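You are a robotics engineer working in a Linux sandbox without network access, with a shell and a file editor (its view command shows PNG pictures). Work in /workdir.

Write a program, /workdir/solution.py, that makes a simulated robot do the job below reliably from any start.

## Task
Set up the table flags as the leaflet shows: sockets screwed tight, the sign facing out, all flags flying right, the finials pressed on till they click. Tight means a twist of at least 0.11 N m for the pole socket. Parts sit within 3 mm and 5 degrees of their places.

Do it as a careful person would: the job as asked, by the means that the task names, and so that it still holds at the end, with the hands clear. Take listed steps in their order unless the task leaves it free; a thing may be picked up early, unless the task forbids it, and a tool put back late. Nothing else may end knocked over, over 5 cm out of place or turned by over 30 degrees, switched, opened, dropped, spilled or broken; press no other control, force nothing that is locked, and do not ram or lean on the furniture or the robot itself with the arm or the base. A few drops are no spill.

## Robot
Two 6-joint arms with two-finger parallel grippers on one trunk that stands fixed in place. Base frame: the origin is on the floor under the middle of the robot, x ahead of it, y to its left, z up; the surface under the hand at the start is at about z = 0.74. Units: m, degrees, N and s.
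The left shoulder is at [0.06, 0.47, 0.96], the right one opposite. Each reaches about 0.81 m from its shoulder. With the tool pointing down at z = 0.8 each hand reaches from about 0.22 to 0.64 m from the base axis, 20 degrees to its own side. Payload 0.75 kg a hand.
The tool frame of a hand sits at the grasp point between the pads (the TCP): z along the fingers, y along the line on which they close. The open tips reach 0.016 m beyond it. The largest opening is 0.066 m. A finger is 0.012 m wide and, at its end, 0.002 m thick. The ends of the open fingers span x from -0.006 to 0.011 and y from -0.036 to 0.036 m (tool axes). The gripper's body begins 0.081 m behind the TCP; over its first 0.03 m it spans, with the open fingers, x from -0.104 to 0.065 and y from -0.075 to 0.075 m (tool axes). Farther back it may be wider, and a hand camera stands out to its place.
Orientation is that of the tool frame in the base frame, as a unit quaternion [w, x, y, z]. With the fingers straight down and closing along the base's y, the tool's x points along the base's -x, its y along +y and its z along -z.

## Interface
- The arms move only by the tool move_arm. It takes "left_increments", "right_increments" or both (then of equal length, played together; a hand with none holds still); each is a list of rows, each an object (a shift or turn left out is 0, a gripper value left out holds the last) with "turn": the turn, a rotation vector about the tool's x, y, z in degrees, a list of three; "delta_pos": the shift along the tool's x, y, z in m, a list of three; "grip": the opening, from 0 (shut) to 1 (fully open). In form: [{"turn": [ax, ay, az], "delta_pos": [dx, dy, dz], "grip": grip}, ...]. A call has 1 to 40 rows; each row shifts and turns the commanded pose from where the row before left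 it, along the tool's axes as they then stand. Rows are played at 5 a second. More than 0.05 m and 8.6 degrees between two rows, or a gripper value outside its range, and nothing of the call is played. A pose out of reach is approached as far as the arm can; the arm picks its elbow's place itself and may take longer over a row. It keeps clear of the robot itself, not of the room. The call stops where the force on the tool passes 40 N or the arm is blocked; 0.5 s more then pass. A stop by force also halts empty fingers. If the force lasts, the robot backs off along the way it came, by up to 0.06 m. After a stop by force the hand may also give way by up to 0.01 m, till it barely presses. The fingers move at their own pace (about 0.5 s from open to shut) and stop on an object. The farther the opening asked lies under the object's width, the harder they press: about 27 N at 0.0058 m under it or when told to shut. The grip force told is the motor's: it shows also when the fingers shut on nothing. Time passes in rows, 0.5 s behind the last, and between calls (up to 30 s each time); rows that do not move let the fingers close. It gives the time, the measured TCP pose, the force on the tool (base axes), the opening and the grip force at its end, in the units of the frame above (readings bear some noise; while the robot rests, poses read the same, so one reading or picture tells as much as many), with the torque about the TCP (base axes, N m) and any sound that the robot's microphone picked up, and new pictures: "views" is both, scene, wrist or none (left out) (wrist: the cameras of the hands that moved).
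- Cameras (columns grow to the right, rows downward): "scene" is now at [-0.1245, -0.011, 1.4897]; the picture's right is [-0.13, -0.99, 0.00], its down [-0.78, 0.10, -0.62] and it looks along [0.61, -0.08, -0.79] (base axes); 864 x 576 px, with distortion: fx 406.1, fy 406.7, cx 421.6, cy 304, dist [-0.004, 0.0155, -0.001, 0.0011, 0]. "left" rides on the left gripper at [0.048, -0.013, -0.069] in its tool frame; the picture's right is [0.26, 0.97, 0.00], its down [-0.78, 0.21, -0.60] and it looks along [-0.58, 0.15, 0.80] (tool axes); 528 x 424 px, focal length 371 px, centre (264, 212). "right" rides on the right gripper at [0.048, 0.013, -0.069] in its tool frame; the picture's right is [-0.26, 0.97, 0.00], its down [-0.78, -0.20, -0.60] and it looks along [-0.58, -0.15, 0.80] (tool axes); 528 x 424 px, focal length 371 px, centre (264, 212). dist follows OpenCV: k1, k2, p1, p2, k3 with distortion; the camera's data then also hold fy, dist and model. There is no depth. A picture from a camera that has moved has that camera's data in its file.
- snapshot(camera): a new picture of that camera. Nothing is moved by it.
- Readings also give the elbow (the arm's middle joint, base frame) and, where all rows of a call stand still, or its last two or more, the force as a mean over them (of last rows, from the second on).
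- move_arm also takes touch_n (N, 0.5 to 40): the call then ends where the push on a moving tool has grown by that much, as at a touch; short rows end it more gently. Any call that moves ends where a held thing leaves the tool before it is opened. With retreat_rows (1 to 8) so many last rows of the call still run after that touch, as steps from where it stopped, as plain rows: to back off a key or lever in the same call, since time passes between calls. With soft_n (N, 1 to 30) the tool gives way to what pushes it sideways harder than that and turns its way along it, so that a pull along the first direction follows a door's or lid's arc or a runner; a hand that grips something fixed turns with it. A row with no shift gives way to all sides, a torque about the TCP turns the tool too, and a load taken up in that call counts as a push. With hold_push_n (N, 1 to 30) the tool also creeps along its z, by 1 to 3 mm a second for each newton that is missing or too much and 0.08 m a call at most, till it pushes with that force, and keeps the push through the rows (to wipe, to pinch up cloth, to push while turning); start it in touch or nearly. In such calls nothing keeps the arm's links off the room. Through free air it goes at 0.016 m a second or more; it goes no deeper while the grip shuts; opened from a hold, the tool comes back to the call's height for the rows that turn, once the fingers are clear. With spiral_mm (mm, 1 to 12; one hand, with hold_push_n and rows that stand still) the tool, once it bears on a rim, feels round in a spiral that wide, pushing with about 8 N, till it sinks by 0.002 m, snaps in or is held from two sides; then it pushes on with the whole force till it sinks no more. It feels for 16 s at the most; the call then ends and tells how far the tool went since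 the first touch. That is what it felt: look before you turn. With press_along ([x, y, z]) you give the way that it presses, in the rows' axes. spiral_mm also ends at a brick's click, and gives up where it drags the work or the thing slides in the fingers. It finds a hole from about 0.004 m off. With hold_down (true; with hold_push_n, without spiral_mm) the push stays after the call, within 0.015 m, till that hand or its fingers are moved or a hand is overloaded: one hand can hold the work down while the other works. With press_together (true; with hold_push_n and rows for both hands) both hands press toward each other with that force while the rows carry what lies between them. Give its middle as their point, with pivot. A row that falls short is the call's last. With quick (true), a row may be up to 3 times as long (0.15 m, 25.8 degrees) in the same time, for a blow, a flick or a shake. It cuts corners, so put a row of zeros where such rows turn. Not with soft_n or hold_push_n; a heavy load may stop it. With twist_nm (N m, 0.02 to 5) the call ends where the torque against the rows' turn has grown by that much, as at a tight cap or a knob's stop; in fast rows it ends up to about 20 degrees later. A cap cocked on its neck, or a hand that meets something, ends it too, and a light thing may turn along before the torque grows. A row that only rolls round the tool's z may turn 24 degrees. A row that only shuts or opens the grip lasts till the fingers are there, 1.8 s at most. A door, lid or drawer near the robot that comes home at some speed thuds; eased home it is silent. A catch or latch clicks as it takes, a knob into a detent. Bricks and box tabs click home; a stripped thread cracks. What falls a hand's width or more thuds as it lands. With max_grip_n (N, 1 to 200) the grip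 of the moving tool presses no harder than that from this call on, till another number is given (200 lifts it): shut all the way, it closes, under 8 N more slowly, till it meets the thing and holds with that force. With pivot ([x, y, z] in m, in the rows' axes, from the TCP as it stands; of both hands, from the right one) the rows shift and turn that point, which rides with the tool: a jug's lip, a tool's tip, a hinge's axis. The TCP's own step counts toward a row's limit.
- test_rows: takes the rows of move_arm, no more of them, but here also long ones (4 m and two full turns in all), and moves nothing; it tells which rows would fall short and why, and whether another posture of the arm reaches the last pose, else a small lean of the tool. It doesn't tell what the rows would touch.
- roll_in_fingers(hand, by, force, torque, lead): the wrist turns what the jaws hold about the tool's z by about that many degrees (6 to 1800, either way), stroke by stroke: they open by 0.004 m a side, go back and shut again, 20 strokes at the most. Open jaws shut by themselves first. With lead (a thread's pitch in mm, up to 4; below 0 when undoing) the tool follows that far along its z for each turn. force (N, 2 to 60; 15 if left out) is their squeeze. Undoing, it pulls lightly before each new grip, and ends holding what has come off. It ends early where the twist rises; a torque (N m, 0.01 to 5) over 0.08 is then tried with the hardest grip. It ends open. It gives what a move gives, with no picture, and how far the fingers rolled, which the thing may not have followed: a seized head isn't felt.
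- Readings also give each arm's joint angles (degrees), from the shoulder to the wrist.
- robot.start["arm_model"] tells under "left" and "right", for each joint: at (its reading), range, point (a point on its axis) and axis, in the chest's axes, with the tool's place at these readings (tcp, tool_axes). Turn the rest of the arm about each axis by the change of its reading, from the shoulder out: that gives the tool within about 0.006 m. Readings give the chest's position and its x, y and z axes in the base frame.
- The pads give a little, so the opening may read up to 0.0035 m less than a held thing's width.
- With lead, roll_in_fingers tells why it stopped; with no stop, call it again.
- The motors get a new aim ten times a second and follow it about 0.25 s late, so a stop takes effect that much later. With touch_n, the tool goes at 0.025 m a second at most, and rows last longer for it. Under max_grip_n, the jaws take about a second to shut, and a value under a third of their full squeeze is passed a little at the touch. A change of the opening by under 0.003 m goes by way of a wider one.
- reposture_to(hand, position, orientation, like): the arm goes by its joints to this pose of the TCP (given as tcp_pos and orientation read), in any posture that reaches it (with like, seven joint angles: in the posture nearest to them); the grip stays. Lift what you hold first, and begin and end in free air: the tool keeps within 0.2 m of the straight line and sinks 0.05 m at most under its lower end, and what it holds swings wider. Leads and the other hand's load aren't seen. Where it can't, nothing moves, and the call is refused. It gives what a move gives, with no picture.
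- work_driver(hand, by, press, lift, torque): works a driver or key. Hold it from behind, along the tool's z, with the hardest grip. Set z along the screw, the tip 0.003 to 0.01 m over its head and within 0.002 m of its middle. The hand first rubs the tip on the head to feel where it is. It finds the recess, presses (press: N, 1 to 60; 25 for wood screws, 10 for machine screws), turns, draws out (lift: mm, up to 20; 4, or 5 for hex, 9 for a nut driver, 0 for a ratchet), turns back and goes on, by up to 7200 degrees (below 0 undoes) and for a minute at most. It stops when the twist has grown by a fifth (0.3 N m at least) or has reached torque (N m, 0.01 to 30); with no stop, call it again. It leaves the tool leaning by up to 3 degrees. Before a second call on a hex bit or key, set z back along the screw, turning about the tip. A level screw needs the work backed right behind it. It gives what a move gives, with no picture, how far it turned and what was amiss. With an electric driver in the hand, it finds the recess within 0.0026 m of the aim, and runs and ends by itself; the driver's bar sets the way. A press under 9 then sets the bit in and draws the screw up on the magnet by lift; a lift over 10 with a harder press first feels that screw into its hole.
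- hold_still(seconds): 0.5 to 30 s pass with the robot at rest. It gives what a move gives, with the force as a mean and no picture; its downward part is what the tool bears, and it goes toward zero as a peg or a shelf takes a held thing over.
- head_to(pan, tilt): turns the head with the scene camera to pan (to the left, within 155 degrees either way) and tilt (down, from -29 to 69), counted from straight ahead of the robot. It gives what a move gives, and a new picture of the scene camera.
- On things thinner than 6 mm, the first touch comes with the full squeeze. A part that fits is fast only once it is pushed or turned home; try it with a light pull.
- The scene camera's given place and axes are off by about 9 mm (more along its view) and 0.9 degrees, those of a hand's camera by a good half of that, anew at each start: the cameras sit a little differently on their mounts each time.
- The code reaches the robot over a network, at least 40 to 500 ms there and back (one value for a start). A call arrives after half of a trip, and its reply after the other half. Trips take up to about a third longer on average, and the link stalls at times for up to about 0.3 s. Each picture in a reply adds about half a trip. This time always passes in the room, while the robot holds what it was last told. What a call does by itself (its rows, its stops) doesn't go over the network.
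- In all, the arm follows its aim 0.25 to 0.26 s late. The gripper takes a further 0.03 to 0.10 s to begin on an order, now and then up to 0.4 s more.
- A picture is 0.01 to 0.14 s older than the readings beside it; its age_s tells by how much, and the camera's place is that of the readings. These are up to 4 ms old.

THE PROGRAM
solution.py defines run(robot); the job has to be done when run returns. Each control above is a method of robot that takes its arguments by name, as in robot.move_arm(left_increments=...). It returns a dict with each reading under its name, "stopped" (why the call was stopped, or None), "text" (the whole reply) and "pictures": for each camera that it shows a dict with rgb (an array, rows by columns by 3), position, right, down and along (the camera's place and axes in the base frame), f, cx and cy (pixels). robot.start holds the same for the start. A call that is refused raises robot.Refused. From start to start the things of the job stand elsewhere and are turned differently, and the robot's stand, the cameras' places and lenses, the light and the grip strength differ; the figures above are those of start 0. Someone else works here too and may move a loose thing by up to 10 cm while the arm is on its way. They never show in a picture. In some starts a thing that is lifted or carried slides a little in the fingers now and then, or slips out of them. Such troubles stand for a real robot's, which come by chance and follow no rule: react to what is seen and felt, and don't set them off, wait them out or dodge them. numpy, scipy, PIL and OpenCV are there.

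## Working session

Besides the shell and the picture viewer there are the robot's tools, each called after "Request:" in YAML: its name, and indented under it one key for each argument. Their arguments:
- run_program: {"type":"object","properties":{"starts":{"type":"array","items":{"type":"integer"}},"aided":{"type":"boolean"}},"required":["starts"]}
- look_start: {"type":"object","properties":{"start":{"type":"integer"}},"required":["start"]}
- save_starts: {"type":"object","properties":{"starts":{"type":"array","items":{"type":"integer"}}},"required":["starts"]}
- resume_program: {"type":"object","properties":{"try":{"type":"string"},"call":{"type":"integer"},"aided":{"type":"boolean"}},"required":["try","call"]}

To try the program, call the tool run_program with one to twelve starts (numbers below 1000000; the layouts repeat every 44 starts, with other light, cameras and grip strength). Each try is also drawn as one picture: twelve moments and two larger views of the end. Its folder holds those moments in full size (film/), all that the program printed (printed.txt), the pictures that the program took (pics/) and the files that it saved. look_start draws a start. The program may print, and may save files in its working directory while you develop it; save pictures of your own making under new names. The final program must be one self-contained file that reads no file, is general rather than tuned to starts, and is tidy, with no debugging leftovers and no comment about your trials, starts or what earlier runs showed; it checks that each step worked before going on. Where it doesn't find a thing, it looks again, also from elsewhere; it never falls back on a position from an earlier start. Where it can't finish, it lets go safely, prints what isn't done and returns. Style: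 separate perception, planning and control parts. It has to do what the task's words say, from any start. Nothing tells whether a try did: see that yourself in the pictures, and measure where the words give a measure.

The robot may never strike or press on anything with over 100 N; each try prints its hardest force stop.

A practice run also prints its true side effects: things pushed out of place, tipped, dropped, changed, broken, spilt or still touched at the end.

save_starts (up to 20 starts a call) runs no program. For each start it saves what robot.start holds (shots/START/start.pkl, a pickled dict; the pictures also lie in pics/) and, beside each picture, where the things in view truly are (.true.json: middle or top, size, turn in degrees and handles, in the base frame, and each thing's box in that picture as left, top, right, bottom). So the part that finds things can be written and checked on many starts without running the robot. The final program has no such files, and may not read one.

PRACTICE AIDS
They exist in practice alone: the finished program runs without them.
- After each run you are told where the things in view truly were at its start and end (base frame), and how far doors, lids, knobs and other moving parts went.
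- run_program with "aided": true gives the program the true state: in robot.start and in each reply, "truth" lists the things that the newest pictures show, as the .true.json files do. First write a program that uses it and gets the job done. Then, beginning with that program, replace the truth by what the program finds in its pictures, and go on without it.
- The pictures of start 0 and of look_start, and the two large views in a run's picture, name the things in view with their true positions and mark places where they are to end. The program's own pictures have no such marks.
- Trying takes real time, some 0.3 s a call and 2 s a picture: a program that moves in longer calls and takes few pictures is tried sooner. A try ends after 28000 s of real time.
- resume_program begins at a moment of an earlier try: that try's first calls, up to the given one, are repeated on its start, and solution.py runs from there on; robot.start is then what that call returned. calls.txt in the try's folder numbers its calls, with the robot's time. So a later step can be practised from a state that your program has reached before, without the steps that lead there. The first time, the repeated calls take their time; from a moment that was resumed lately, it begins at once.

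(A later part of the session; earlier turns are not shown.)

```bash
cd /workdir; cat dev/p2_perception.py dev/p2z_survey.py
```

```text
# ======================================================================================
# Perception
# ======================================================================================

EDGE_BIAS = 0.3


def yellowness(colour):
    return (colour[..., 0] + colour[..., 1] - 2 * colour[..., 2]) / (colour.sum(-1) + 30)


def lightness(colour):
    return np.log(colour.sum(-1) + 30)


TONES = {
    'brass': lambda colour: 2 * yellowness(colour),
    'red': lambda colour: 2 * (colour[..., 0] - colour[..., 1]) / (colour.sum(-1) + 30),
    'wood': lambda colour: 4 * yellowness(colour),
    'board': lambda colour: -6 * yellowness(colour),
    'bright': lightness,
    'dark': lambda colour: -lightness(colour),
}


def contrast(tone, inside, outside):
    """From 0 to 1: how much two colours look like a piece of this tone and its surround."""
    if tone == 'any':
        return np.clip(np.linalg.norm(inside - outside, axis=-1) / 35, 0, 1)
    return np.clip((TONES[tone](inside) - TONES[tone](outside)) / 0.35, 0, 1)


class View:
    """One picture. Its covers are the solids, in the camera's frame, that may hide things."""

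    def __init__(self, picture):
        self.rgb = np.asarray(picture['rgb'])
        self.focal = np.array([picture['f'], picture.get('fy', picture['f'])])
        self.centre = np.array([picture['cx'], picture['cy']]) - 0.5
        if np.any(picture.get('dist', 0)):
            lens = np.array([[self.focal[0], 0, self.centre[0]], [0, self.focal[1], self.centre[1]], [0, 0, 1]])
            self.rgb = cv2.undistort(self.rgb, lens, np.asarray(picture['dist'], float))
        self.smooth = cv2.GaussianBlur(self.rgb.astype(np.float32), (0, 0), 0.7)
        self.size = np.array(self.rgb.shape[1::-1])
        u, _, v = np.linalg.svd(np.c_[picture['right'], picture['down'], picture['along']])
        self.told = pose(picture['position'], u @ v)
        self.pose = self.told
        self.covers = []

    def behind(self, solids):
        """The same picture with these solids among its covers."""
        view = copy(self)
        view.covers = self.covers + [solid.at(inverse(self.pose)) for solid in solids]
        return view

    def pixels(self, points):
        return points[..., :2] / points[..., 2:] * self.focal + self.centre

    def colours(self, pixels):
        pixels = pixels.astype(np.float32)
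        return cv2.remap(self.smooth, pixels[..., 0], pixels[..., 1], cv2.INTER_LINEAR,
                         borderMode=cv2.BORDER_REPLICATE)

    def on_level(self, pixels, z):
        """Where the rays through the pixels meet the level plane at height z."""
        flat = (np.asarray(pixels) - self.centre) / self.focal
        rays = np.concatenate([flat, np.ones(flat.shape[:-1] + (1,))], -1) @ self.pose[:3, :3].T
        return self.pose[:3, 3] + rays * ((z - self.pose[2, 3]) / np.minimum(rays[..., 2:], -1e-6))

    def hull(self, points, near=0.012):
        """The corners of a convex piece's silhouette, in the camera's frame."""
        front = points[:, 2] > near
        if not front.any():
            return points[:0]
        if not front.all():
            a, b = points[front][:, None], points[~front][None]
            cut = a + (b - a) * (a[..., 2:] - near) / (a[..., 2:] - b[..., 2:])
            points = np.concatenate([points[front], cut.reshape(-1, 3)])
        return points[cv2.convexHull(self.pixels(points).astype(np.float32), returnPoints=False)[:, 0]]

    def hidden(self, points, margin=0.0008):
        result = np.zeros(len(points), bool)
        for cover in self.covers:
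            slope = points @ cover.planes[:, :3].T
            crossing = (margin - cover.planes[:, 3]) / np.where(slope == 0, 1e-12, slope)
            enter = np.where(slope < 0, crossing, 0).max(1, initial=0)
            result |= enter < np.where(slope >= 0, crossing, 1).min(1, initial=1)
        return result

    def outline(self, solids, to_camera, step=3.0):
        """Visible points along the solids' joint silhouette: (tone, points, outward normals) for each."""
        hulls = [self.hull(carry(to_camera, solid.points)) for solid in solids]
        rims = []
        for corners in hulls:
            pixels = self.pixels(corners)
            sides = np.roll(pixels, -1, 0) - pixels
            lengths = np.linalg.norm(sides, axis=1) + 1e-9
            rims.append((pixels, np.c_[sides[:, 1], -sides[:, 0]] / lengths[:, None], lengths))
        result = []
        for k, (corners, (_, normals, lengths)) in enumerate(zip(hulls, rims)):
            if len(corners) < 3:
                continue
            ends = np.r_[0, np.cumsum(lengths)]
            along = np.arange(step / 2, ends[-1], step)
            side = np.searchsorted(ends, along) - 1
            a, b = corners[side], np.roll(corners, -1, 0)[side]
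            share = ((along - ends[side]) / lengths[side])[:, None]
            points = a + (b - a) * share * a[:, 2:] / (share * a[:, 2:] + (1 - share) * b[:, 2:])
            pixels = self.pixels(points)
            keep = ((pixels > 4) & (pixels < self.size - 5)).all(1) & (points[:, 2] > 0.02)
            points, pixels, normals = points[keep], pixels[keep], normals[side[keep]]
            keep = ~self.hidden(points)
            for j, (others, outward, _) in enumerate(rims):
                if j != k and len(others) >= 3:
                    keep &= ((pixels + normals) @ outward.T - (others * outward).sum(1)).max(1) > 0
            if keep.any():
                result.append((solids[k].tone, points[keep], normals[keep]))
        return result

    def find_edges(self, tone, pixels, normals, reach):
        """For each outline point, the offset along its normal to the likeliest edge, and its weight."""
        steps = np.arange(-reach - 2, reach + 2.01, 0.5)
        line = pixels[:, None] + steps[:, None] * normals[:, None]
        aside = np.c_[-normals[:, 1], normals[:, 0]][:, None]
        colour = sum(self.colours(line + k * aside) for k in (-1, 0, 1)) / 3
        slope = np.linalg.norm(colour[:, 5:-3] - colour[:, 3:-5], axis=-1)
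        peak = np.zeros(slope.shape, bool)
        peak[:, 1:-1] = (slope[:, 1:-1] >= slope[:, :-2]) & (slope[:, 1:-1] > slope[:, 2:])
        weight = peak * contrast(tone, colour[:, :-8], colour[:, 8:]) * slope / (slope + 6)
        steps = steps[4:-4]
        best = np.clip((weight * np.exp(-0.8 * (steps / reach) ** 2)).argmax(1), 1, len(steps) - 2)
        row = np.arange(len(pixels))
        before, at, after = (slope[row, best + k] for k in (-1, 0, 1))
        fine = np.clip(0.5 * (before - after) / (before - 2 * at + after - 1e-9), -1, 1)
        return steps[best] + 0.5 * fine, weight[row, best]

    def motion(self, points):
        """Pixel shift of each point for a twist in the camera's frame: n x 2 x 6."""
        rows = np.zeros((len(points), 2, 3))
        rows[:, 0, 0], rows[:, 1, 1] = self.focal
        rows[:, :, 2] = -self.focal * points[:, :2] / points[:, 2:]
        rows /= points[:, 2, None, None]
        return np.concatenate([rows, np.cross(points[:, None], rows)], -1)


@dataclass
class Fit:
    """A fitted pose, its covariance in its own frame, and the share of the outline that edges bear out."""
    pose: np.ndarray
    covariance: np.ndarray
    support: float = 0.0
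    points: int = 0
    score: float = -np.inf

    @property
    def good(self):
        return self.support > 0.35 and self.points >= 12


@dataclass
class Sight:
    """Groups of solids seen in a view; to_camera takes the frame of the sought pose to the camera's."""
    view: View
    groups: list
    to_camera: np.ndarray

    def outlines(self, where, step=3.0):
        return [piece for solids in self.groups for piece in self.view.outline(solids, self.to_camera @ where, step)]


def sight_of(view, kind, guess, to_camera):
    """What is best to be seen of a part: the sign's white rim is often lost against the leaflet."""
    if kind != 'sign':
        return Sight(view, [SHAPES[kind]], to_camera)
    from_front = inverse(to_camera @ guess)[0, 3] < -0.05
    return Sight(view.behind(SLOT_RIM), [SIGN_FACE if from_front else SHAPES[kind]], to_camera)


def emphasis(count):
    """Long outlines must not outvote short ones, since their errors are not independent."""
    return min(1.0, np.sqrt(50 / count))


class Shifts:
    """Rates small changes of a pose quickly, by shifting its outline over the picture.

    A change is counted in standard deviations along modes, from the one that shows least to the one that shows most.
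    """

    def __init__(self, sight, where, covariance, step):
        self.view, self.where, self.pieces = sight.view, where, sight.outlines(where, step)
        self.step, self.modes, self.across = step, np.linalg.cholesky(covariance), np.zeros((1, 6))
        if self.pieces:
            points, normals = (np.concatenate([piece[k] for piece in self.pieces]) for k in (1, 2))
            shift = self.view.motion(points) @ adjoint(sight.to_camera @ where) @ self.modes
            across = np.einsum('ni,nij->nj', normals, shift)
            axes = np.linalg.eigh(across.T @ across)[1]
            self.shift, self.across, self.modes = shift @ axes, across @ axes, self.modes @ axes

    def rate(self, trials, width):
        score, first = np.zeros(len(trials)), 0
        for tone, part, outward in self.pieces:
            pick = np.unique(np.linspace(0, len(part) - 1, int(240 / self.step)).astype(int))
            moved = self.view.pixels(part[pick]) + np.einsum('nij,kj->kni', self.shift[first + pick], trials)
            inside, outside = (self.view.colours(moved + side * width * outward[pick]) for side in (-1, 1))
            count = len(part) * self.step / 3
            score += contrast(tone, inside, outside).mean(1) * count * emphasis(count)
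            first += len(part)
        return score

    def pose(self, trial):
        return self.where @ from_twist(self.modes @ trial)


def likely_poses(sight, guess, covariance, count):
    """Coarse search: shifts the outline over the picture as far as the covariance allows."""
    shifts = Shifts(sight, guess, covariance, step=6.0)
    size = np.sqrt(np.mean(shifts.across ** 2, axis=0))
    axes = [np.linspace(-3, 3, 2 * min(int(s * 1.2), most) + 1) if s > 0.85 and most else [0.0]
            for s, most in zip(size, (0, 0, 1, 3, 14, 16))]
    trials = np.array(list(product(*axes)))
    trials = trials[np.linalg.norm(trials, axis=1) < 3.6]
    score, found = shifts.rate(trials, 2.5) - 0.6 * (trials ** 2).sum(1), []
    while len(found) < count and np.isfinite(score).any():
        best = trials[score.argmax()]
        found.append(shifts.pose(best))
        score[(((trials - best) * size) ** 2).sum(1) < 25] = -np.inf
    return found


def other_poses(sight, where, covariance):
    """Where else the outline fits well, along each mode; a few short edges are easily matched wrongly."""
    shifts, found = Shifts(sight, where, covariance, step=3.0), []
    for mode, size in zip(np.eye(6), np.percentile(np.abs(shifts.across), 97, axis=0)):
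        pixels = np.arange(-25, 25.1, 0.7)
        pixels = pixels[(np.abs(pixels) < 4.5 * size) & (np.abs(pixels) > 1.8)]
        if len(pixels):
            trials = np.r_[0, pixels / size][:, None] * mode
            score = shifts.rate(trials, 1.5)
            peaks = [k for k in range(2, len(score) - 1) if score[k - 1] < score[k] >= score[k + 1]]
            found += [(score[k] / (score[0] + 1), shifts.pose(trials[k])) for k in peaks]
    return [where for share, where in sorted(found, key=lambda entry: -entry[0])[:4] if share > 0.75]


def refine(sights, start, guess, covariance, reaches=(7, 5, 3.5, 2.5, 2.5)):
    """Pulls the outlines onto the pictures' edges. A seventh unknown is how far blur swells an outline."""
    prior, where = block_diag(np.linalg.inv(covariance), 1 / EDGE_BIAS ** 2), start
    for reach in reaches:
        rows, offsets, weights, shares = [], [], [], []
        for sight in sights:
            to_camera = adjoint(sight.to_camera @ where)
            for tone, points, normals in sight.outlines(where):
                offset, weight = sight.view.find_edges(tone, sight.view.pixels(points), normals, reach)
                motion = np.einsum('ni,nij->nj', normals, sight.view.motion(points)) @ to_camera
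                rows.append(np.c_[motion, np.ones(len(points))])
                offsets.append(offset)
                weights.append(weight)
                shares.append(np.full(len(points), emphasis(len(points))))
        if not rows:
            return Fit(guess, covariance)
        rows, offsets, weights, shares = map(np.concatenate, (rows, offsets, weights, shares))
        away, step = np.r_[to_twist(inverse(guess) @ where), 0], np.zeros(7)
        for _ in range(4):
            left = offsets - rows @ step
            trust = weights * shares / (1 + (left / (0.3 * reach)) ** 2) ** 2 / (0.35 * reach) ** 2
            information = rows.T @ (rows * trust[:, None]) + prior
            step = np.linalg.solve(information, rows.T @ (trust * offsets) - prior @ away)
        where = where @ from_twist(step[:6])
    agree = np.minimum(weights / 0.35, 1) * np.exp(-0.5 * (offsets - rows @ step) ** 2)
    score = agree @ shares - 0.5 * (away + step) @ prior @ (away + step)
    return Fit(where, np.linalg.inv(information)[:6, :6], agree @ shares / shares.sum(), len(agree), score)


def fit_pose(sights, guess, covariance, tries=3):
    """The pose near the guess at which the solids best explain the pictures."""
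    def best(fits):
        return max(fits, key=lambda fit: fit.score)

    fit = best(refine(sights, start, guess, covariance) for start in likely_poses(sights[0], guess, covariance, tries))
    for _ in range(2):
        others = other_poses(sights[0], fit.pose, covariance)
        last, fit = fit, best([fit] + [refine(sights, start, guess, covariance, (3.5, 2.5, 2.5)) for start in others])
        if fit.score < last.score + 2:
            break
    return fit


def find_board(view):
    """The board's pose in the base frame, from a picture of the scene camera, or None. Sets the view's pose."""
    pieces = [(BOARD, 1.0), (PLINTH, 1.0), (SLOT_RIM, 0.5)]
    best = -np.inf, None
    for x, y, yaw in product((0.35, 0.45, 0.55), (-0.2, -0.1, 0, 0.1), (-8, -4, 0, 4, 8)):
        where = pose([x, y, 0], turn_z(yaw * DEG))
        shifts = np.array(list(product(np.arange(-5, 5.1, 1), np.arange(-5, 5.1, 1), [0]))) * 0.01
        score = np.zeros(len(shifts))
        for solids, weight in pieces:
            for tone, points, normals in view.outline(solids, inverse(view.told) @ where, step=12.0):
                pixels = view.pixels(points + (shifts @ view.told[:3, :3])[:, None])
                edge = contrast(tone, view.colours(pixels - 4 * normals), view.colours(pixels + 4 * normals))
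                score += weight * edge.mean(1)
        best = max(best, (score.max(), shifted(where, shifts[score.argmax()])), key=lambda entry: entry[0])
    guess = best[1]
    doubt = spread(np.array([8, 8, 1]), np.array([0.1, 0.1, 2.5])) + seen_from(inverse(guess) @ view.told, spread(9, 0.7))
    groups = [BOARD, PLINTH, SLOT_RIM] + [[solid] for solid in WOODWORK[:3]]
    fit = fit_pose([Sight(view, groups, inverse(view.told))], guess, doubt, tries=4)
    if fit.support < 0.4:
        return None
    view.pose = inverse(fit.pose) @ view.told
    level = turn_between(fit.pose[:3, 2], UP)
    origin = view.told[:3, 3] + level @ (fit.pose[:3, 3] - view.told[:3, 3])
    return pose(origin * [1, 1, 0], level @ fit.pose[:3, :3])


BOARD_COLOUR = np.array([73, 77, 79])
# For each colour: its hue and how far that may stray, in degrees, and its usual saturation.
PAINTS = {'brass': (44, 16, 0.5), 'teal': (177, 25, 0.55), 'orange': (25, 10, 0.7), 'purple': (275, 35, 0.35),
          'red': (6, 14, 0.5)}
PAINTED = {'socket': SHAPES['socket'], 'finial': SHAPES['finial'], 'pole': SHAPES['pole'][:1],
           'flag': SHAPES['flag'][1:], 'sign': SHAPES['sign']}


def surface_z(spot):
    """The height of what a loose part rests on at this spot."""
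    solid = FURNITURE[:3]
    return solid[((solid[:, 0, :2] < spot[:2]) & (spot[:2] < solid[:, 1, :2])).all(1), 1, 2].max(initial=TABLE_Z)


def resting_poses(kind):
    """The ways in which a part can stand or lie, with the middle of its paint over the origin."""
    turns = [turn_z(yaw * DEG) for yaw in {'flag': range(0, 360, 10), 'sign': range(-90, 90, 10)}.get(kind, [0])]
    if kind in ROUND:
        turns += [turn_z(yaw * DEG) @ turn_y(np.pi / 2) for yaw in range(0, 360, 10 if kind == 'pole' else 30)]
    points = np.concatenate([solid.points for solid in SHAPES[kind]])
    paint = np.concatenate([solid.points for solid in PAINTED[kind]])
    middle = (paint.min(0) + paint.max(0)) / 2
    return [(pose(np.r_[-(r @ middle)[:2], -(points @ r[2]).min()], r), middle) for r in turns]


class Survey:
    """Finds the loose parts by their colours in a picture of the scene camera."""

    def __init__(self, view):
        self.view, self.to_camera = view, inverse(view.pose)
        board = np.median(view.smooth[self.mask(BOARD) > 0], axis=0)
        balanced = view.smooth * (BOARD_COLOUR / board / 255).astype(np.float32)
        self.hue, self.saturation, _ = cv2.split(cv2.cvtColor(balanced, cv2.COLOR_RGB2HSV))
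        self.open = self.mask([block((-300, 165), (-540, 560), (740, 790)), block((-300, 100), (-420, 0), (740, 825))])
        self.explain(SLOT_RIM + WOODWORK)

    def mask(self, solids):
        """How much of each pixel the solids cover."""
        result = np.zeros(self.view.size[::-1], np.uint8)
        for solid in solids:
            corners = self.view.pixels(self.view.hull(carry(self.to_camera, solid.points)))
            cv2.fillConvexPoly(result, np.round(corners * 16).astype(np.int32), 1, shift=4)
        return result.astype(np.float32)

    def explain(self, solids):
        """Takes what is known out of the search."""
        self.open *= 1 - cv2.dilate(self.mask(solids), np.ones((3, 3)))

    def paint(self, colour):
        hue, stray, saturation = PAINTS[colour]
        return (np.abs((self.hue - hue + 180) % 360 - 180) < stray) * np.clip(4 * self.saturation / saturation - 2.6, 0, 1)

    def shows(self, part):
        """The share of a part's paint that is seen where the part should be."""
        mask = self.mask([solid.at(part.pose) for solid in PAINTED[part.kind]])
        return (mask * self.paint(part.colour)).sum() / max(mask.sum(), 1)

    def match(self, kind, paint, pixel, rest, middle):
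        """Slides one resting pose's silhouette round a pixel: (how well it covers the paint, pose)."""
        height, spot = carry(rest, middle)[2], np.array([0, 0, BOARD_Z])
        for _ in range(2):
            spot = self.view.on_level(pixel, surface_z(spot) + height)
        where = shifted(rest, spot - height * UP)
        mask = self.mask([solid.at(where) for solid in PAINTED[kind]])
        x, y, w, h = cv2.boundingRect(mask.astype(np.uint8))
        reach = 10
        if min(x, y) < reach + 2 or (self.view.size - [x + w, y + h]).min() < reach + 2:
            return 0.0, where
        shape = mask[y - 2:y + h + 2, x - 2:x + w + 2]
        window = np.s_[y - 2 - reach:y + h + 2 + reach, x - 2 - reach:x + w + 2 + reach]
        inside, around, known = (cv2.matchTemplate(image[window], template, cv2.TM_CCORR) for image, template in (
            (paint, shape), (paint, cv2.dilate(shape, np.ones((5, 5))) - shape), (1 - self.open, shape)))
        score = inside / (shape.sum() - 0.5 * known + around) * (0.88 + 0.12 * rest[2, 2])
        _, best, _, place = cv2.minMaxLoc(score)
        return best, shifted(where, self.view.on_level(pixel + np.array(place) - reach, spot[2]) - spot)

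    def search(self, kind, colour):
        """The likeliest pose for a part that is not yet accounted for, or None."""
        paint = (self.paint(colour) * self.open).astype(np.float32)
        _, _, stats, pixels = cv2.connectedComponentsWithStats((paint > 0.5).astype(np.uint8))
        found = [self.match(kind, paint, pixel, *rest) for pixel in pixels[1:][stats[1:, cv2.CC_STAT_AREA] >= 8]
                 for rest in resting_poses(kind)]
        found = sorted(found, key=lambda entry: -entry[0])
        if not found or found[0][0] < 0.25:
            return None
        if kind in SET_DOWN:
            return found[0][1]
        sight = Sight(self.view, [SHAPES[kind]], self.to_camera)
        fits = [refine([sight], where, where, resting_doubt(where, 4, 4), (3.5, 2.5, 2.5))
                for score, where in found[:40] if score > 0.7 * found[0][0]]
        return max(fits, key=lambda fit: fit.score).pose


def identify(view, kind, spot):
    """How a small part stands or lies near a spot, from a close picture."""
    sight, fits = Sight(view, [SHAPES[kind]], inverse(view.pose)), []
    for rest, _ in resting_poses(kind):
        where = shifted(rest, np.r_[spot[:2], surface_z(spot)])
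        doubt = resting_doubt(where, 8, 1, 2, 1) if rest[2, 2] > 0.5 else resting_doubt(where, 8, 12, 4, 12)
        middle = pose(HEIGHT[kind] / 2 * UP)
        fits.append(fit_pose([sight], where, seen_from(middle, doubt), tries=2))
    return max(fits, key=lambda fit: fit.score * fit.support)


def resting_doubt(where, shift, yaw, lift=0.5, tilt=0.3):
    """The covariance, in its own frame, of a part that may have slid and turned on its surface."""
    level = spread(np.array([shift, shift, lift]), np.array([tilt, tilt, yaw]))
    return seen_from(pose(rotation=where[:3, :3].T), level)
```

```bash
cd /workdir; cat dev/p3_planning.py dev/p3z_grasps.py
```

```text
# ======================================================================================
# Planning
# ======================================================================================

JOINT_LOW = np.array([-170, -95, 20, -165, -100, -168]) * DEG
JOINT_HIGH = np.array([170, 67, 165, 165, 120, 168]) * DEG
JOINT_SAG = np.array([0, 1.08, 0.51, 0, 0.4, 0]) * DEG
JOINT_SLACK = np.array([0.21, 0, 0, 0.06, 0.06, 0.3]) * DEG
JOINT_LOADED_SLACK = np.array([0, 0.70, 0.39, 0, 0, 0]) * DEG
JOINT_STIFFNESS = np.array([50, 265, 227, 10, 37, 10.0])
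ROBOT_DECK = np.array([(-1, -1, 0), (0.19, 1, 0.835)])
UPPER_ARM, FOREARM, HAND_LENGTH = np.array([0.0596, 0, 0.3]), 0.3, 0.1997


def grip_axes(heading, lean):
    """Tool axes for fingers that close level and lean from straight down toward the heading."""
    return turn_z(heading) @ turn_y(-lean) @ np.diag([-1.0, 1.0, -1.0])


class Linkage:
    """The nominal kinematics of one arm in the robot's base frame."""

    def __init__(self, side):
        self.sign = -1 if side == 'left' else 1
        self.shoulder = np.array([0.06, -0.47 * self.sign, 0.96])

    def chain(self, q):
        """The tool's pose, a point on each joint's axis, and these axes."""
        waist = turn_z(self.sign * q[0])
        fore = waist @ turn_y(q[1] + q[2])
        rolled = fore @ turn_z(self.sign * q[3])
        tool = rolled @ turn_y(q[4]) @ turn_z(self.sign * q[5])
        elbow = self.shoulder + waist @ turn_y(q[1]) @ UPPER_ARM
        wrist = elbow + FOREARM * fore[:, 2]
        points = np.array([self.shoulder, self.shoulder, elbow, wrist, wrist, wrist])
        axes = np.array([self.sign * UP, waist[:, 1], waist[:, 1], self.sign * fore[:, 2], rolled[:, 1],
                         self.sign * tool[:, 2]])
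        return pose(wrist + HAND_LENGTH * tool[:, 2], tool), points, axes

    def tool(self, q):
        return self.chain(q)[0]

    def jacobian(self, q, point=(0, 0, 0)):
        """The shift of a point on the tool and the tool's turn, in base axes, for each joint's turn."""
        tool, points, axes = self.chain(q)
        return np.r_[np.cross(axes, carry(tool, point) - points).T, axes.T]

    def levers(self, q):
        """Roughly, how hard the arm's weight turns each joint."""
        tool, points, axes = self.chain(q)
        middle = points[3] + 0.1 * tool[:3, 2]
        return np.cross(middle - points, -UP)[:, None].dot(axes.T)[np.arange(6), 0, np.arange(6)] / [1, .5, .3, .1, .1, 1]

    def joints(self, tool):
        """Joint angles for a tool pose, or None where the wrist is out of reach."""
        wrist = tool[:3, 3] - HAND_LENGTH * tool[:3, 2] - self.shoulder
        upper, crook = np.linalg.norm(UPPER_ARM), np.arctan2(UPPER_ARM[0], UPPER_ARM[2])
        cosine = (wrist @ wrist - upper ** 2 - FOREARM ** 2) / (2 * upper * FOREARM)
        if abs(cosine) > 1:
            return None
        bend, waist = np.arccos(cosine), np.arctan2(wrist[1], wrist[0])
        rise = (np.arctan2(np.hypot(wrist[0], wrist[1]), wrist[2])
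                - np.arctan2(FOREARM * np.sin(bend), upper + FOREARM * cosine))
        rest = (turn_z(waist) @ turn_y(rise + bend)).T @ tool[:3, :3]
        return np.array([self.sign * waist, rise - crook, bend + crook, self.sign * np.arctan2(rest[1, 2], rest[0, 2]),
                         np.arccos(np.clip(rest[2, 2], -1, 1)), self.sign * np.arctan2(rest[2, 1], -rest[2, 0])])


class Calibration:
    """Learns from the hand's pictures where the tool truly is for given joint readings.

    A Kalman filter over the base's place, the joints' zeros, their sag and play, and a
    remainder that holds only near the posture of the last picture.
    """
    BASE, ZERO, SAG, PLAY, REST = (slice(k, k + 6) for k in range(0, 30, 6))
    REST_SPREAD = spread(1.0, 0.35)
    PICTURE_SPREAD = spread(0.35, 0.15)

    def __init__(self, linkage, base):
        self.linkage, self.base = linkage, base
        self.state = np.zeros(30)
        deviations = np.r_[[0.010] * 3, [0.006, 0.006, 0.012], np.array([1.2, 1.2, 1.5, 2.5, 2.5, 2.5]) * DEG,
                           np.array([0, 0.5, 0.5, 0.5, 0.5, 0]) * DEG, np.array([0.1, 0.1, 0.1, 0.3, 0.3, 0.3]) * DEG]
        self.covariance = np.diag(np.r_[deviations ** 2, np.diag(self.REST_SPREAD)])
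        self.anchor = np.zeros(6)

    def _nearness(self, q):
        return np.exp(-0.5 * np.sum(((q - self.anchor) / ([0.3] * 3 + [0.7] * 3)) ** 2))

    def _bend(self, state, q, drift):
        return state[self.ZERO] + state[self.SAG] * self.linkage.levers(q) + state[self.PLAY] * drift

    def true_tool(self, q, drift, state=None):
        state = self.state if state is None else state
        return (from_twist(state[self.BASE]) @ self.base @ self.linkage.tool(q + self._bend(state, q, drift))
                @ from_twist(state[self.REST] * self._nearness(q)))

    def joints(self, tool, drift=0.0):
        """The joint readings at which the tool truly has this pose, or None."""
        goal = inverse(from_twist(self.state[self.BASE]) @ self.base) @ tool
        q = self.linkage.joints(goal)
        for _ in range(2):
            if q is None:
                return None
            true = self.linkage.joints(goal @ from_twist(-self.state[self.REST] * self._nearness(q)))
            q = None if true is None else true - self._bend(self.state, q, drift)
        return q

    def predict(self, q, drift):
        """Moves the remainder to this posture; gives the tool's pose and its covariance."""
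        fade = np.ones(30)
        fade[self.REST] = self._nearness(q)
        self.state *= fade
        self.covariance *= np.outer(fade, fade)
        self.covariance[self.REST, self.REST] += (1 - fade[-1] ** 2) * self.REST_SPREAD
        self.anchor = q
        tool = self.true_tool(q, drift)
        self.effect = np.array([to_twist(inverse(tool) @ self.true_tool(q, drift, self.state + 1e-5 * axis))
                                for axis in np.eye(30)]).T / 1e-5
        return tool, self.effect @ self.covariance @ self.effect.T + self.PICTURE_SPREAD

    def loosen(self):
        """Allows for the plinth having crept, since all places are reckoned from it."""
        self.covariance[self.BASE, self.BASE] += spread(np.array([2.0, 2.0, 0]), np.array([0, 0, 0.5]))

    def correct(self, error, before, after):
        """Takes in that a picture moved the predicted pose by error and shrank its covariance."""
        gain = self.covariance @ self.effect.T @ np.linalg.inv(before)
        self.state += gain @ error
        self.covariance -= gain @ (before - after) @ gain.T


def between(start, goal, count):
    """Poses on the straight way from start to goal, without the start."""
    swing = Rotation.from_matrix(goal[:3, :3] @ start[:3, :3].T).as_rotvec()
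    return [pose(start[:3, 3] + share * (goal[:3, 3] - start[:3, 3]), turn(share * swing) @ start[:3, :3])
            for share in np.arange(1, count + 1) / count]


def gap(a, b):
    """Distance and angle between two poses."""
    twist = to_twist(inverse(a) @ b)
    return np.linalg.norm(twist[:3]), np.linalg.norm(twist[3:])


def hand_beads(opening):
    finger = FINGER_BEADS + [0, opening / 2, 0, 0]
    return np.r_[finger, finger * [1, -1, 1, 1], BODY_BEADS]


def strain(q):
    """Grows near the arm's full stretch, the wrist's dead point and the joints' ends."""
    beyond = np.array([(55 * DEG - q[2]) / 20, (30 * DEG - q[4]) / 15, (q[4] - 95 * DEG) / 20, (abs(q[3]) - 90 * DEG) / 50,
                       (abs(q[5]) - 120 * DEG) / 35, (q[2] - 145 * DEG) / 15]) / DEG
    return np.sum(np.maximum(beyond, 0) ** 2) + 0.05 * (q[3] ** 2 + q[5] ** 2)


def crowding(clearance):
    return np.inf if clearance < 0.001 else 3 * max(0, 1 - clearance / 0.012) ** 2


class Space:
    """Tells which postures and ways are free for one arm, with its hand and load as given."""

    def __init__(self, calibration, moving, obstacles):
        self.calibration, self.moving, self.obstacles = calibration, moving, obstacles
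        self.boxes = np.r_[FURNITURE, [ROBOT_DECK + calibration.base[:3, 3]]]

    def posture(self, tool):
        """Joint readings for a tool pose, or None if it is out of range or near the wrist's dead point."""
        q = self.calibration.joints(tool)
        if q is None or (q < JOINT_LOW).any() or (q > JOINT_HIGH).any() or q[4] < 10 * DEG:
            return None
        return q

    def spheres(self, q):
        tool = self.calibration.true_tool(q, 0.0)
        nominal, joints, _ = self.calibration.linkage.chain(q)
        elbow, wrist = carry(tool @ inverse(nominal), joints[2:4])
        return np.r_[carry_beads(tool, self.moving), np.c_[np.linspace(wrist, elbow, 7), np.full(7, 0.035)]]

    def clearance(self, q):
        spheres = self.spheres(q)
        centres, radii = spheres[:, :3], spheres[:, 3:]
        beyond = np.maximum(self.boxes[:, 0] - centres[:, None], centres[:, None] - self.boxes[:, 1])
        to_boxes = np.linalg.norm(np.maximum(beyond, 0), axis=-1) + np.minimum(beyond.max(-1), 0)
        to_beads = cdist(centres, self.obstacles[:, :3]) - self.obstacles[:, 3]
        return min((to_boxes - radii).min(), (to_beads - radii).min())

    def easiest(self, choices, dislike=lambda run: 0.0, keep=0.0):
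        """Of several runs of tool poses, the one with the most ease and room beyond keep: (cost, run)."""
        rated = []
        for run in choices:
            postures = list(takewhile(lambda q: q is not None, map(self.posture, run)))
            if len(postures) == len(run):
                rated.append((max(map(strain, postures)) + dislike(run), postures, run))
        best = np.inf, None
        for cost, postures, run in sorted(rated, key=lambda entry: entry[0]):
            if cost < best[0]:
                cost += crowding(min(map(self.clearance, postures)) - keep)
                best = min(best, (cost, run), key=lambda entry: entry[0])
        return best

    def steps(self, start, goal, length, angle):
        """Evenly spaced postures from start to goal, without the start."""
        linkage = self.calibration.linkage
        sweep = [linkage.tool(q) for q in np.linspace(start, goal, 7)]
        shift, swing = 6 * np.max([gap(a, b) for a, b in zip(sweep, sweep[1:])], axis=0)
        count = int(max(shift / length, swing / angle, np.abs(goal - start).max() / (1.5 * angle))) + 1
        return list(np.linspace(start, goal, count + 1)[1:])

    def route(self, start, goal, margin=0.02):
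        """Postures to pass on the way from start to goal, the goal included, or None."""
        ends = [(self.calibration.true_tool(q, 0.0), self.clearance(q)) for q in (start, goal)]
        known = {}

        def free(a, b):
            key = (a.tobytes(), b.tobytes())
            if key not in known:
                known[key] = all(self.clearance(q) > needed(q) for q in self.steps(a, b, 0.012, 5 * DEG))
            return known[key]

        def needed(q):
            place = self.calibration.true_tool(q, 0.0)[:3, 3]
            return min([margin] + [0.7 * room - 0.001 + 0.1 * np.linalg.norm(place - tool[:3, 3]) for tool, room in ends])

        def lifted(tool):
            back = unit((carry(self.calibration.base, self.calibration.linkage.shoulder) - tool[:3, 3]) * [1, 1, 0])
            offsets = [rise * UP + pull * back for rise in (0, 0.05, 0.1, 0.17, 0.25) for pull in (0, 0.07, 0.15)]
            postures = [self.posture(shifted(tool, offset)) for offset in offsets[1:]]
            return [[]] + [[q] for q in postures if q is not None]

        ways = [[start] + a + b + [goal] for a in lifted(ends[0][0]) for b in lifted(ends[1][0])]
        for way in sorted(ways, key=lambda way: len(way) * 0.1 + np.abs(np.diff(way, axis=0))[:, :3].sum()):
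            if all(free(a, b) for a, b in zip(way, way[1:])):
                return way[1:]
        return None


PAD = np.array([0.003, 0.0, 0.006])
STAND_OFF = 0.045
OPENING = {'socket': 0.040, 'finial': 0.036, 'pole': 0.030, 'flag': 0.034, 'sign': 0.024}


@dataclass(eq=False)
class Grasp:
    """A way to hold a part: the part's pose in the tool's frame, and how much it is disliked."""
    in_hand: np.ndarray
    cost: float


def grasp(height, lean, cost=0.0, heading=0, aside=0, short=0, shallow=0):
    """The pads meet at this height on the part, or short of it; in mm and degrees, and in the part's axes."""
    axes = grip_axes(heading * DEG, lean * DEG)
    spot = np.array([0, aside, height]) - turn_z(heading * DEG)[:, 0] * short - axes[:, 2] * shallow
    return Grasp(inverse(pose(spot * MM - axes @ PAD, axes)), cost)


FITTING_GRASPS = {
    'socket': ([grasp(29, lean, (lean / 50) ** 2) for lean in range(0, 71, 10)]
               + [grasp(29, lean, 0.5 + (lean / 50) ** 2, shallow=4) for lean in (50, 60, 70)]),
    'finial': ([grasp(20.4, lean, ((lean - 35) / 40) ** 2) for lean in range(10, 91, 10)]
               + [grasp(20.4, lean, 0.5 + ((lean - 35) / 40) ** 2, shallow=4.5) for lean in range(40, 91, 10)]),
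    'pole': [grasp(52, lean, ((lean - 50) / 30) ** 2) for lean in (50, 60, 70)],
    'flag': ([grasp(height, lean, ((lean - 50) / 40) ** 2 + (off / 45) ** 4, -90 + off, short=abs(off) / 13)
              for height, lean in ((30, 40), (30, 50), (35, 60), (45, 70)) for off in (-30, -15, 0, 15, 30, 40)]
             + [grasp(60, lean, 0.5 + (off / 15) ** 2, 90 + off) for lean in (10, 20, 30) for off in (-10, 0)]),
    'sign': [grasp(24, lean, (lean / 50) ** 2 + (aside / 50) ** 2, 90 * side, -aside * side)
             for lean in (0, 15, 30, 45) for side in (1, -1) for aside in (0, 20, 40)],
}
PASSING_GRASPS = dict(FITTING_GRASPS,
                      pole=[grasp(height, lean, ((lean - 50) / 40) ** 2) for height in (130, 155) for lean in (30, 45, 60, 75, 90)],
                      flag=[grasp(58, lean, 0.0, 90, -80) for lean in (0, 15, 30, 45)])


def on_cloth(kind, in_hand):
    return kind == 'flag' and carry(inverse(in_hand), PAD)[1] < -0.03


def tool_poses(kind, where, in_hand):
    """The tool's poses, with the fingers closing level, that hold a part at this pose."""
    spins = np.arange(0, 360, 10) * DEG if kind in ROUND else [0.0]
    tools = [where @ pose(rotation=turn_z(angle)) @ inverse(in_hand) for angle in spins]
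    return [tool for tool in tools if abs(tool[2, 1]) < 0.09 or kind not in ROUND]


def backed(tool, distance=STAND_OFF):
    return tool @ pose([0, 0, -distance])


def visit(space, kind, where, rise, in_hand):
    """The easiest way to take or leave a part that goes up by rise: (cost, tool pose, raised tool pose).

    A flag turns on its pole, so high up it may fly another way.
    """
    def moved(tool, swing, height):
        return shifted(where, height * UP) @ pose(rotation=turn_z(swing * DEG)) @ inverse(where) @ tool

    swings = range(-45, 46, 15) if kind == 'flag' and rise > HEIGHT[kind] else [0]
    runs = ([tool, backed(tool), moved(tool, swing, rise)] + [moved(tool, swing, 0.0)] * bool(swing)
            for tool in tool_poses(kind, where, in_hand) for swing in swings)
    cost, run = space.easiest(runs, dislike=lambda run: gap(run[0], run[2])[1])
    return (cost, run[0], run[2]) if run else (cost, None, None)


def viewpoint(space, mount, spot, slope, width=0.0, across=None):
    """A tool pose whose camera has a clear sight of a spot and so much round it: (cost, pose).

    The camera looks down at about the given slope and, if it can, at right angles to across.
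    """
    def aimed(heading, lean, distance):
        axes = grip_axes(heading * DEG, lean * DEG)
        ray = axes @ mount[:3, :3] @ unit([0, -0.28 if width else -0.12, 1])
        return [pose(spot - distance * ray - axes @ mount[:3, 3], axes)]

    def dislike(run):
        line = carry(run[0], mount[:3, 3]) - spot
        distance, ray = np.linalg.norm(line), unit(line)
        sight = spot + np.arange(0.03, distance, 0.008)[:, None] * ray
        blocked = (cdist(sight, space.obstacles[:, :3]) - space.obstacles[:, 3]).min() < 0.005
        skew = 0.0 if across is None else ray @ unit(across * [1, 1, 0])
        return (5 * blocked + 6 * skew ** 2 + 6 * (np.arcsin(ray[2]) - slope) ** 2
                + ((distance - 0.13 - 0.45 * width) / 0.12) ** 2)

    choices = (aimed(*entry) for entry in product(range(-100, 101, 10), range(-20, 71, 15), (0.14, 0.18, 0.23, 0.29)))
    cost, run = space.easiest(choices, dislike, keep=0.012)
    return cost, run and run[0]


def outward(hand, spot):
    """The heading from a hand's shoulder to a spot."""
    away = spot - carry(hand.calibration.base, hand.linkage.shoulder)
    return np.arctan2(away[1], away[0])


def calibration_poses(hand):
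    """Unlike tool poses from which the plinth is in full view, the farthest first."""
    sign = hand.linkage.sign
    for aside, slope, width, heading in ((0.02, 50, 0.35, 10), (0.06, 70, 0.2, 50), (0.04, 40, 0.15, 25)):
        spot, across = np.array([0.06, -sign * aside, PLINTH_Z]), turn_z(sign * heading * DEG)[:, 1]
        tool = viewpoint(hand.space(FULL_OPENING), hand.mount, spot, slope * DEG, width, across)[1]
        if tool is not None:
            yield tool


@dataclass
class Arc:
    """The headings between which a hand can turn a socket, and the one that points away from its shoulder."""
    merit: float = -np.inf
    hand: object = None
    lean: float = 0.0
    low: float = 0.0
    high: float = 0.0
    outward: float = 0.0


def neck_grasp(lean):
    return grasp(28, lean)


def base_grasp(lean):
    """The fingertips on a socket's base, with their lowest corner just clear of the plinth."""
    return grasp(2.4 + 3.9 * np.cos(lean * DEG) + 6.4 * np.sin(lean * DEG), lean, shallow=5)


def widest_arc(hand, socket):
    space, best = hand.space(0.030, ignore=[socket, hand.other]), Arc()
    away = outward(hand, socket.foot)
    headings = away + np.arange(-100, 101, 5) * DEG
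    for lean in range(0, 71, 10):
        tools = [pose(socket.foot, turn_z(heading)) @ inverse(neck_grasp(lean).in_hand) for heading in headings]
        free = [space.easiest([[tool]])[0] < 2.5 for tool in tools]
        for is_free, group in groupby(zip(free, headings), key=lambda entry: entry[0]):
            run = [heading for _, heading in group]
            if is_free and len(run) > 4:
                merit = run[-1] - run[0] - 0.7 * lean * DEG
                best = max(best, Arc(merit, hand, lean, run[0], run[-1], away), key=lambda arc: arc.merit)
    return best


LIFT = 0.035


@dataclass
class Carry:
    """How a part gets to its place: the hand that takes it, and where it passes it on, if it must."""
    cost: float = np.inf
    hand: object = None
    hold: Grasp = None
    station: np.ndarray = None


def stations(part, base, parts):
    """Poses between the two arms at which a part can change hands: on the board, or in the air."""
    middle = base[1, 3]
    if part.kind not in SET_DOWN:
        return [pose([base[0, 3] + x, middle + y, z], turn_z(yaw * DEG)) for x, y, z in
                product((0.24, 0.30), (-0.06, 0, 0.06), (0.86,)) for yaw in ((0,) if part.kind in ROUND else (-20, 0, 20))]
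    spots = [np.array([x, middle + y, BOARD_Z]) for x, y in product((-0.125, -0.085, -0.045), (-0.1, -0.05, 0, 0.05, 0.1))]
    others = np.concatenate([FIXED_BEADS] + [carry_beads(other.pose, BEADS[other.kind]) for other in parts if other is not part])
    return [pose(spot) for spot in spots if cdist([spot], others[:, :3]).min() > 0.045]


def grasp_costs(space, kind, grasps, where, rise):
    """The cost of each grasp that can take or leave a part at this pose."""
    costs = {hold: visit(space, kind, where, rise, hold.in_hand)[0] for hold in grasps}
    return {hold: cost for hold, cost in costs.items() if np.isfinite(cost)}


def best_grasp(space, kind, costs, where, rise):
    """Of grasps with their costs so far, the best that also serves at this pose: (cost, grasp, tool pose)."""
    best = np.inf, None, None
    for hold in sorted(costs, key=lambda hold: costs[hold] + hold.cost):
        if costs[hold] + hold.cost < best[0]:
            cost, tool, _ = visit(space, kind, where, rise, hold.in_hand)
            best = min(best, (costs[hold] + hold.cost + cost, hold, tool), key=lambda entry: entry[0])
    return best


def plan_carry(hands, part, seat, rise):
    """The easiest way to bring a part, loose or held, to a seat that it goes down into from rise above."""
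    kind, best = part.kind, Carry()
    holder = next((hand for hand in hands if hand.load is part), None)
    spaces = {hand: hand.space(OPENING[kind], ignore=[part, hand.other]) for hand in hands}
    fits = {hand: grasp_costs(spaces[hand], kind, FITTING_GRASPS[kind], seat, rise) for hand in hands}
    if holder and np.isfinite(visit(spaces[holder], kind, seat, rise, holder.in_hand)[0]) and not on_cloth(kind, holder.in_hand):
        return Carry(0.0, holder)
    for hand in [] if holder else hands:
        cost, hold, _ = best_grasp(spaces[hand], kind, fits[hand], part.pose, LIFT)
        best = min(best, Carry(cost, hand, hold), key=lambda way: way.cost)
    passing = 2.0
    for taker in hands:
        giver, lift = taker.other, LIFT if kind in SET_DOWN else 0.0
        if not fits[taker] or best.cost < passing + min(cost + hold.cost for hold, cost in fits[taker].items()):
            continue
        if holder:
            picks = {Grasp(holder.in_hand, 0.0): 0.0} if giver is holder else {}
        else:
            picks = grasp_costs(spaces[giver], kind, PASSING_GRASPS[kind], part.pose, LIFT)
        for station in stations(part, giver.calibration.base, giver.parts):
            first, hold, tool = best_grasp(spaces[giver], kind, picks, station, lift)
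            if first + passing < best.cost:
                there = [] if kind in SET_DOWN else [giver.spheres(tool), giver.spheres(backed(tool))]
                space = taker.space(OPENING[kind], ignore=[part, giver], also=there)
                second = best_grasp(space, kind, fits[taker], station, lift)[0]
                best = min(best, Carry(first + passing + second, giver, hold, station), key=lambda way: way.cost)
    return best


def plan_swing(hands, flag):
    """The hand and tool pose with which a flag on its pole is best turned to fly to the right."""
    best = np.inf, None, None
    upright = flag.pose @ pose(rotation=turn_z(-yaw_of(flag.pose)))
    for hand in hands:
        space = hand.space(OPENING['flag'], ignore=[flag, hand.other])
        costs = grasp_costs(space, 'flag', FITTING_GRASPS['flag'], upright, 0.0)
        cost, _, tool = best_grasp(space, 'flag', costs, flag.pose, 0.0)
        best = min(best, (cost, hand, tool), key=lambda entry: entry[0])
    return best[1:]
```

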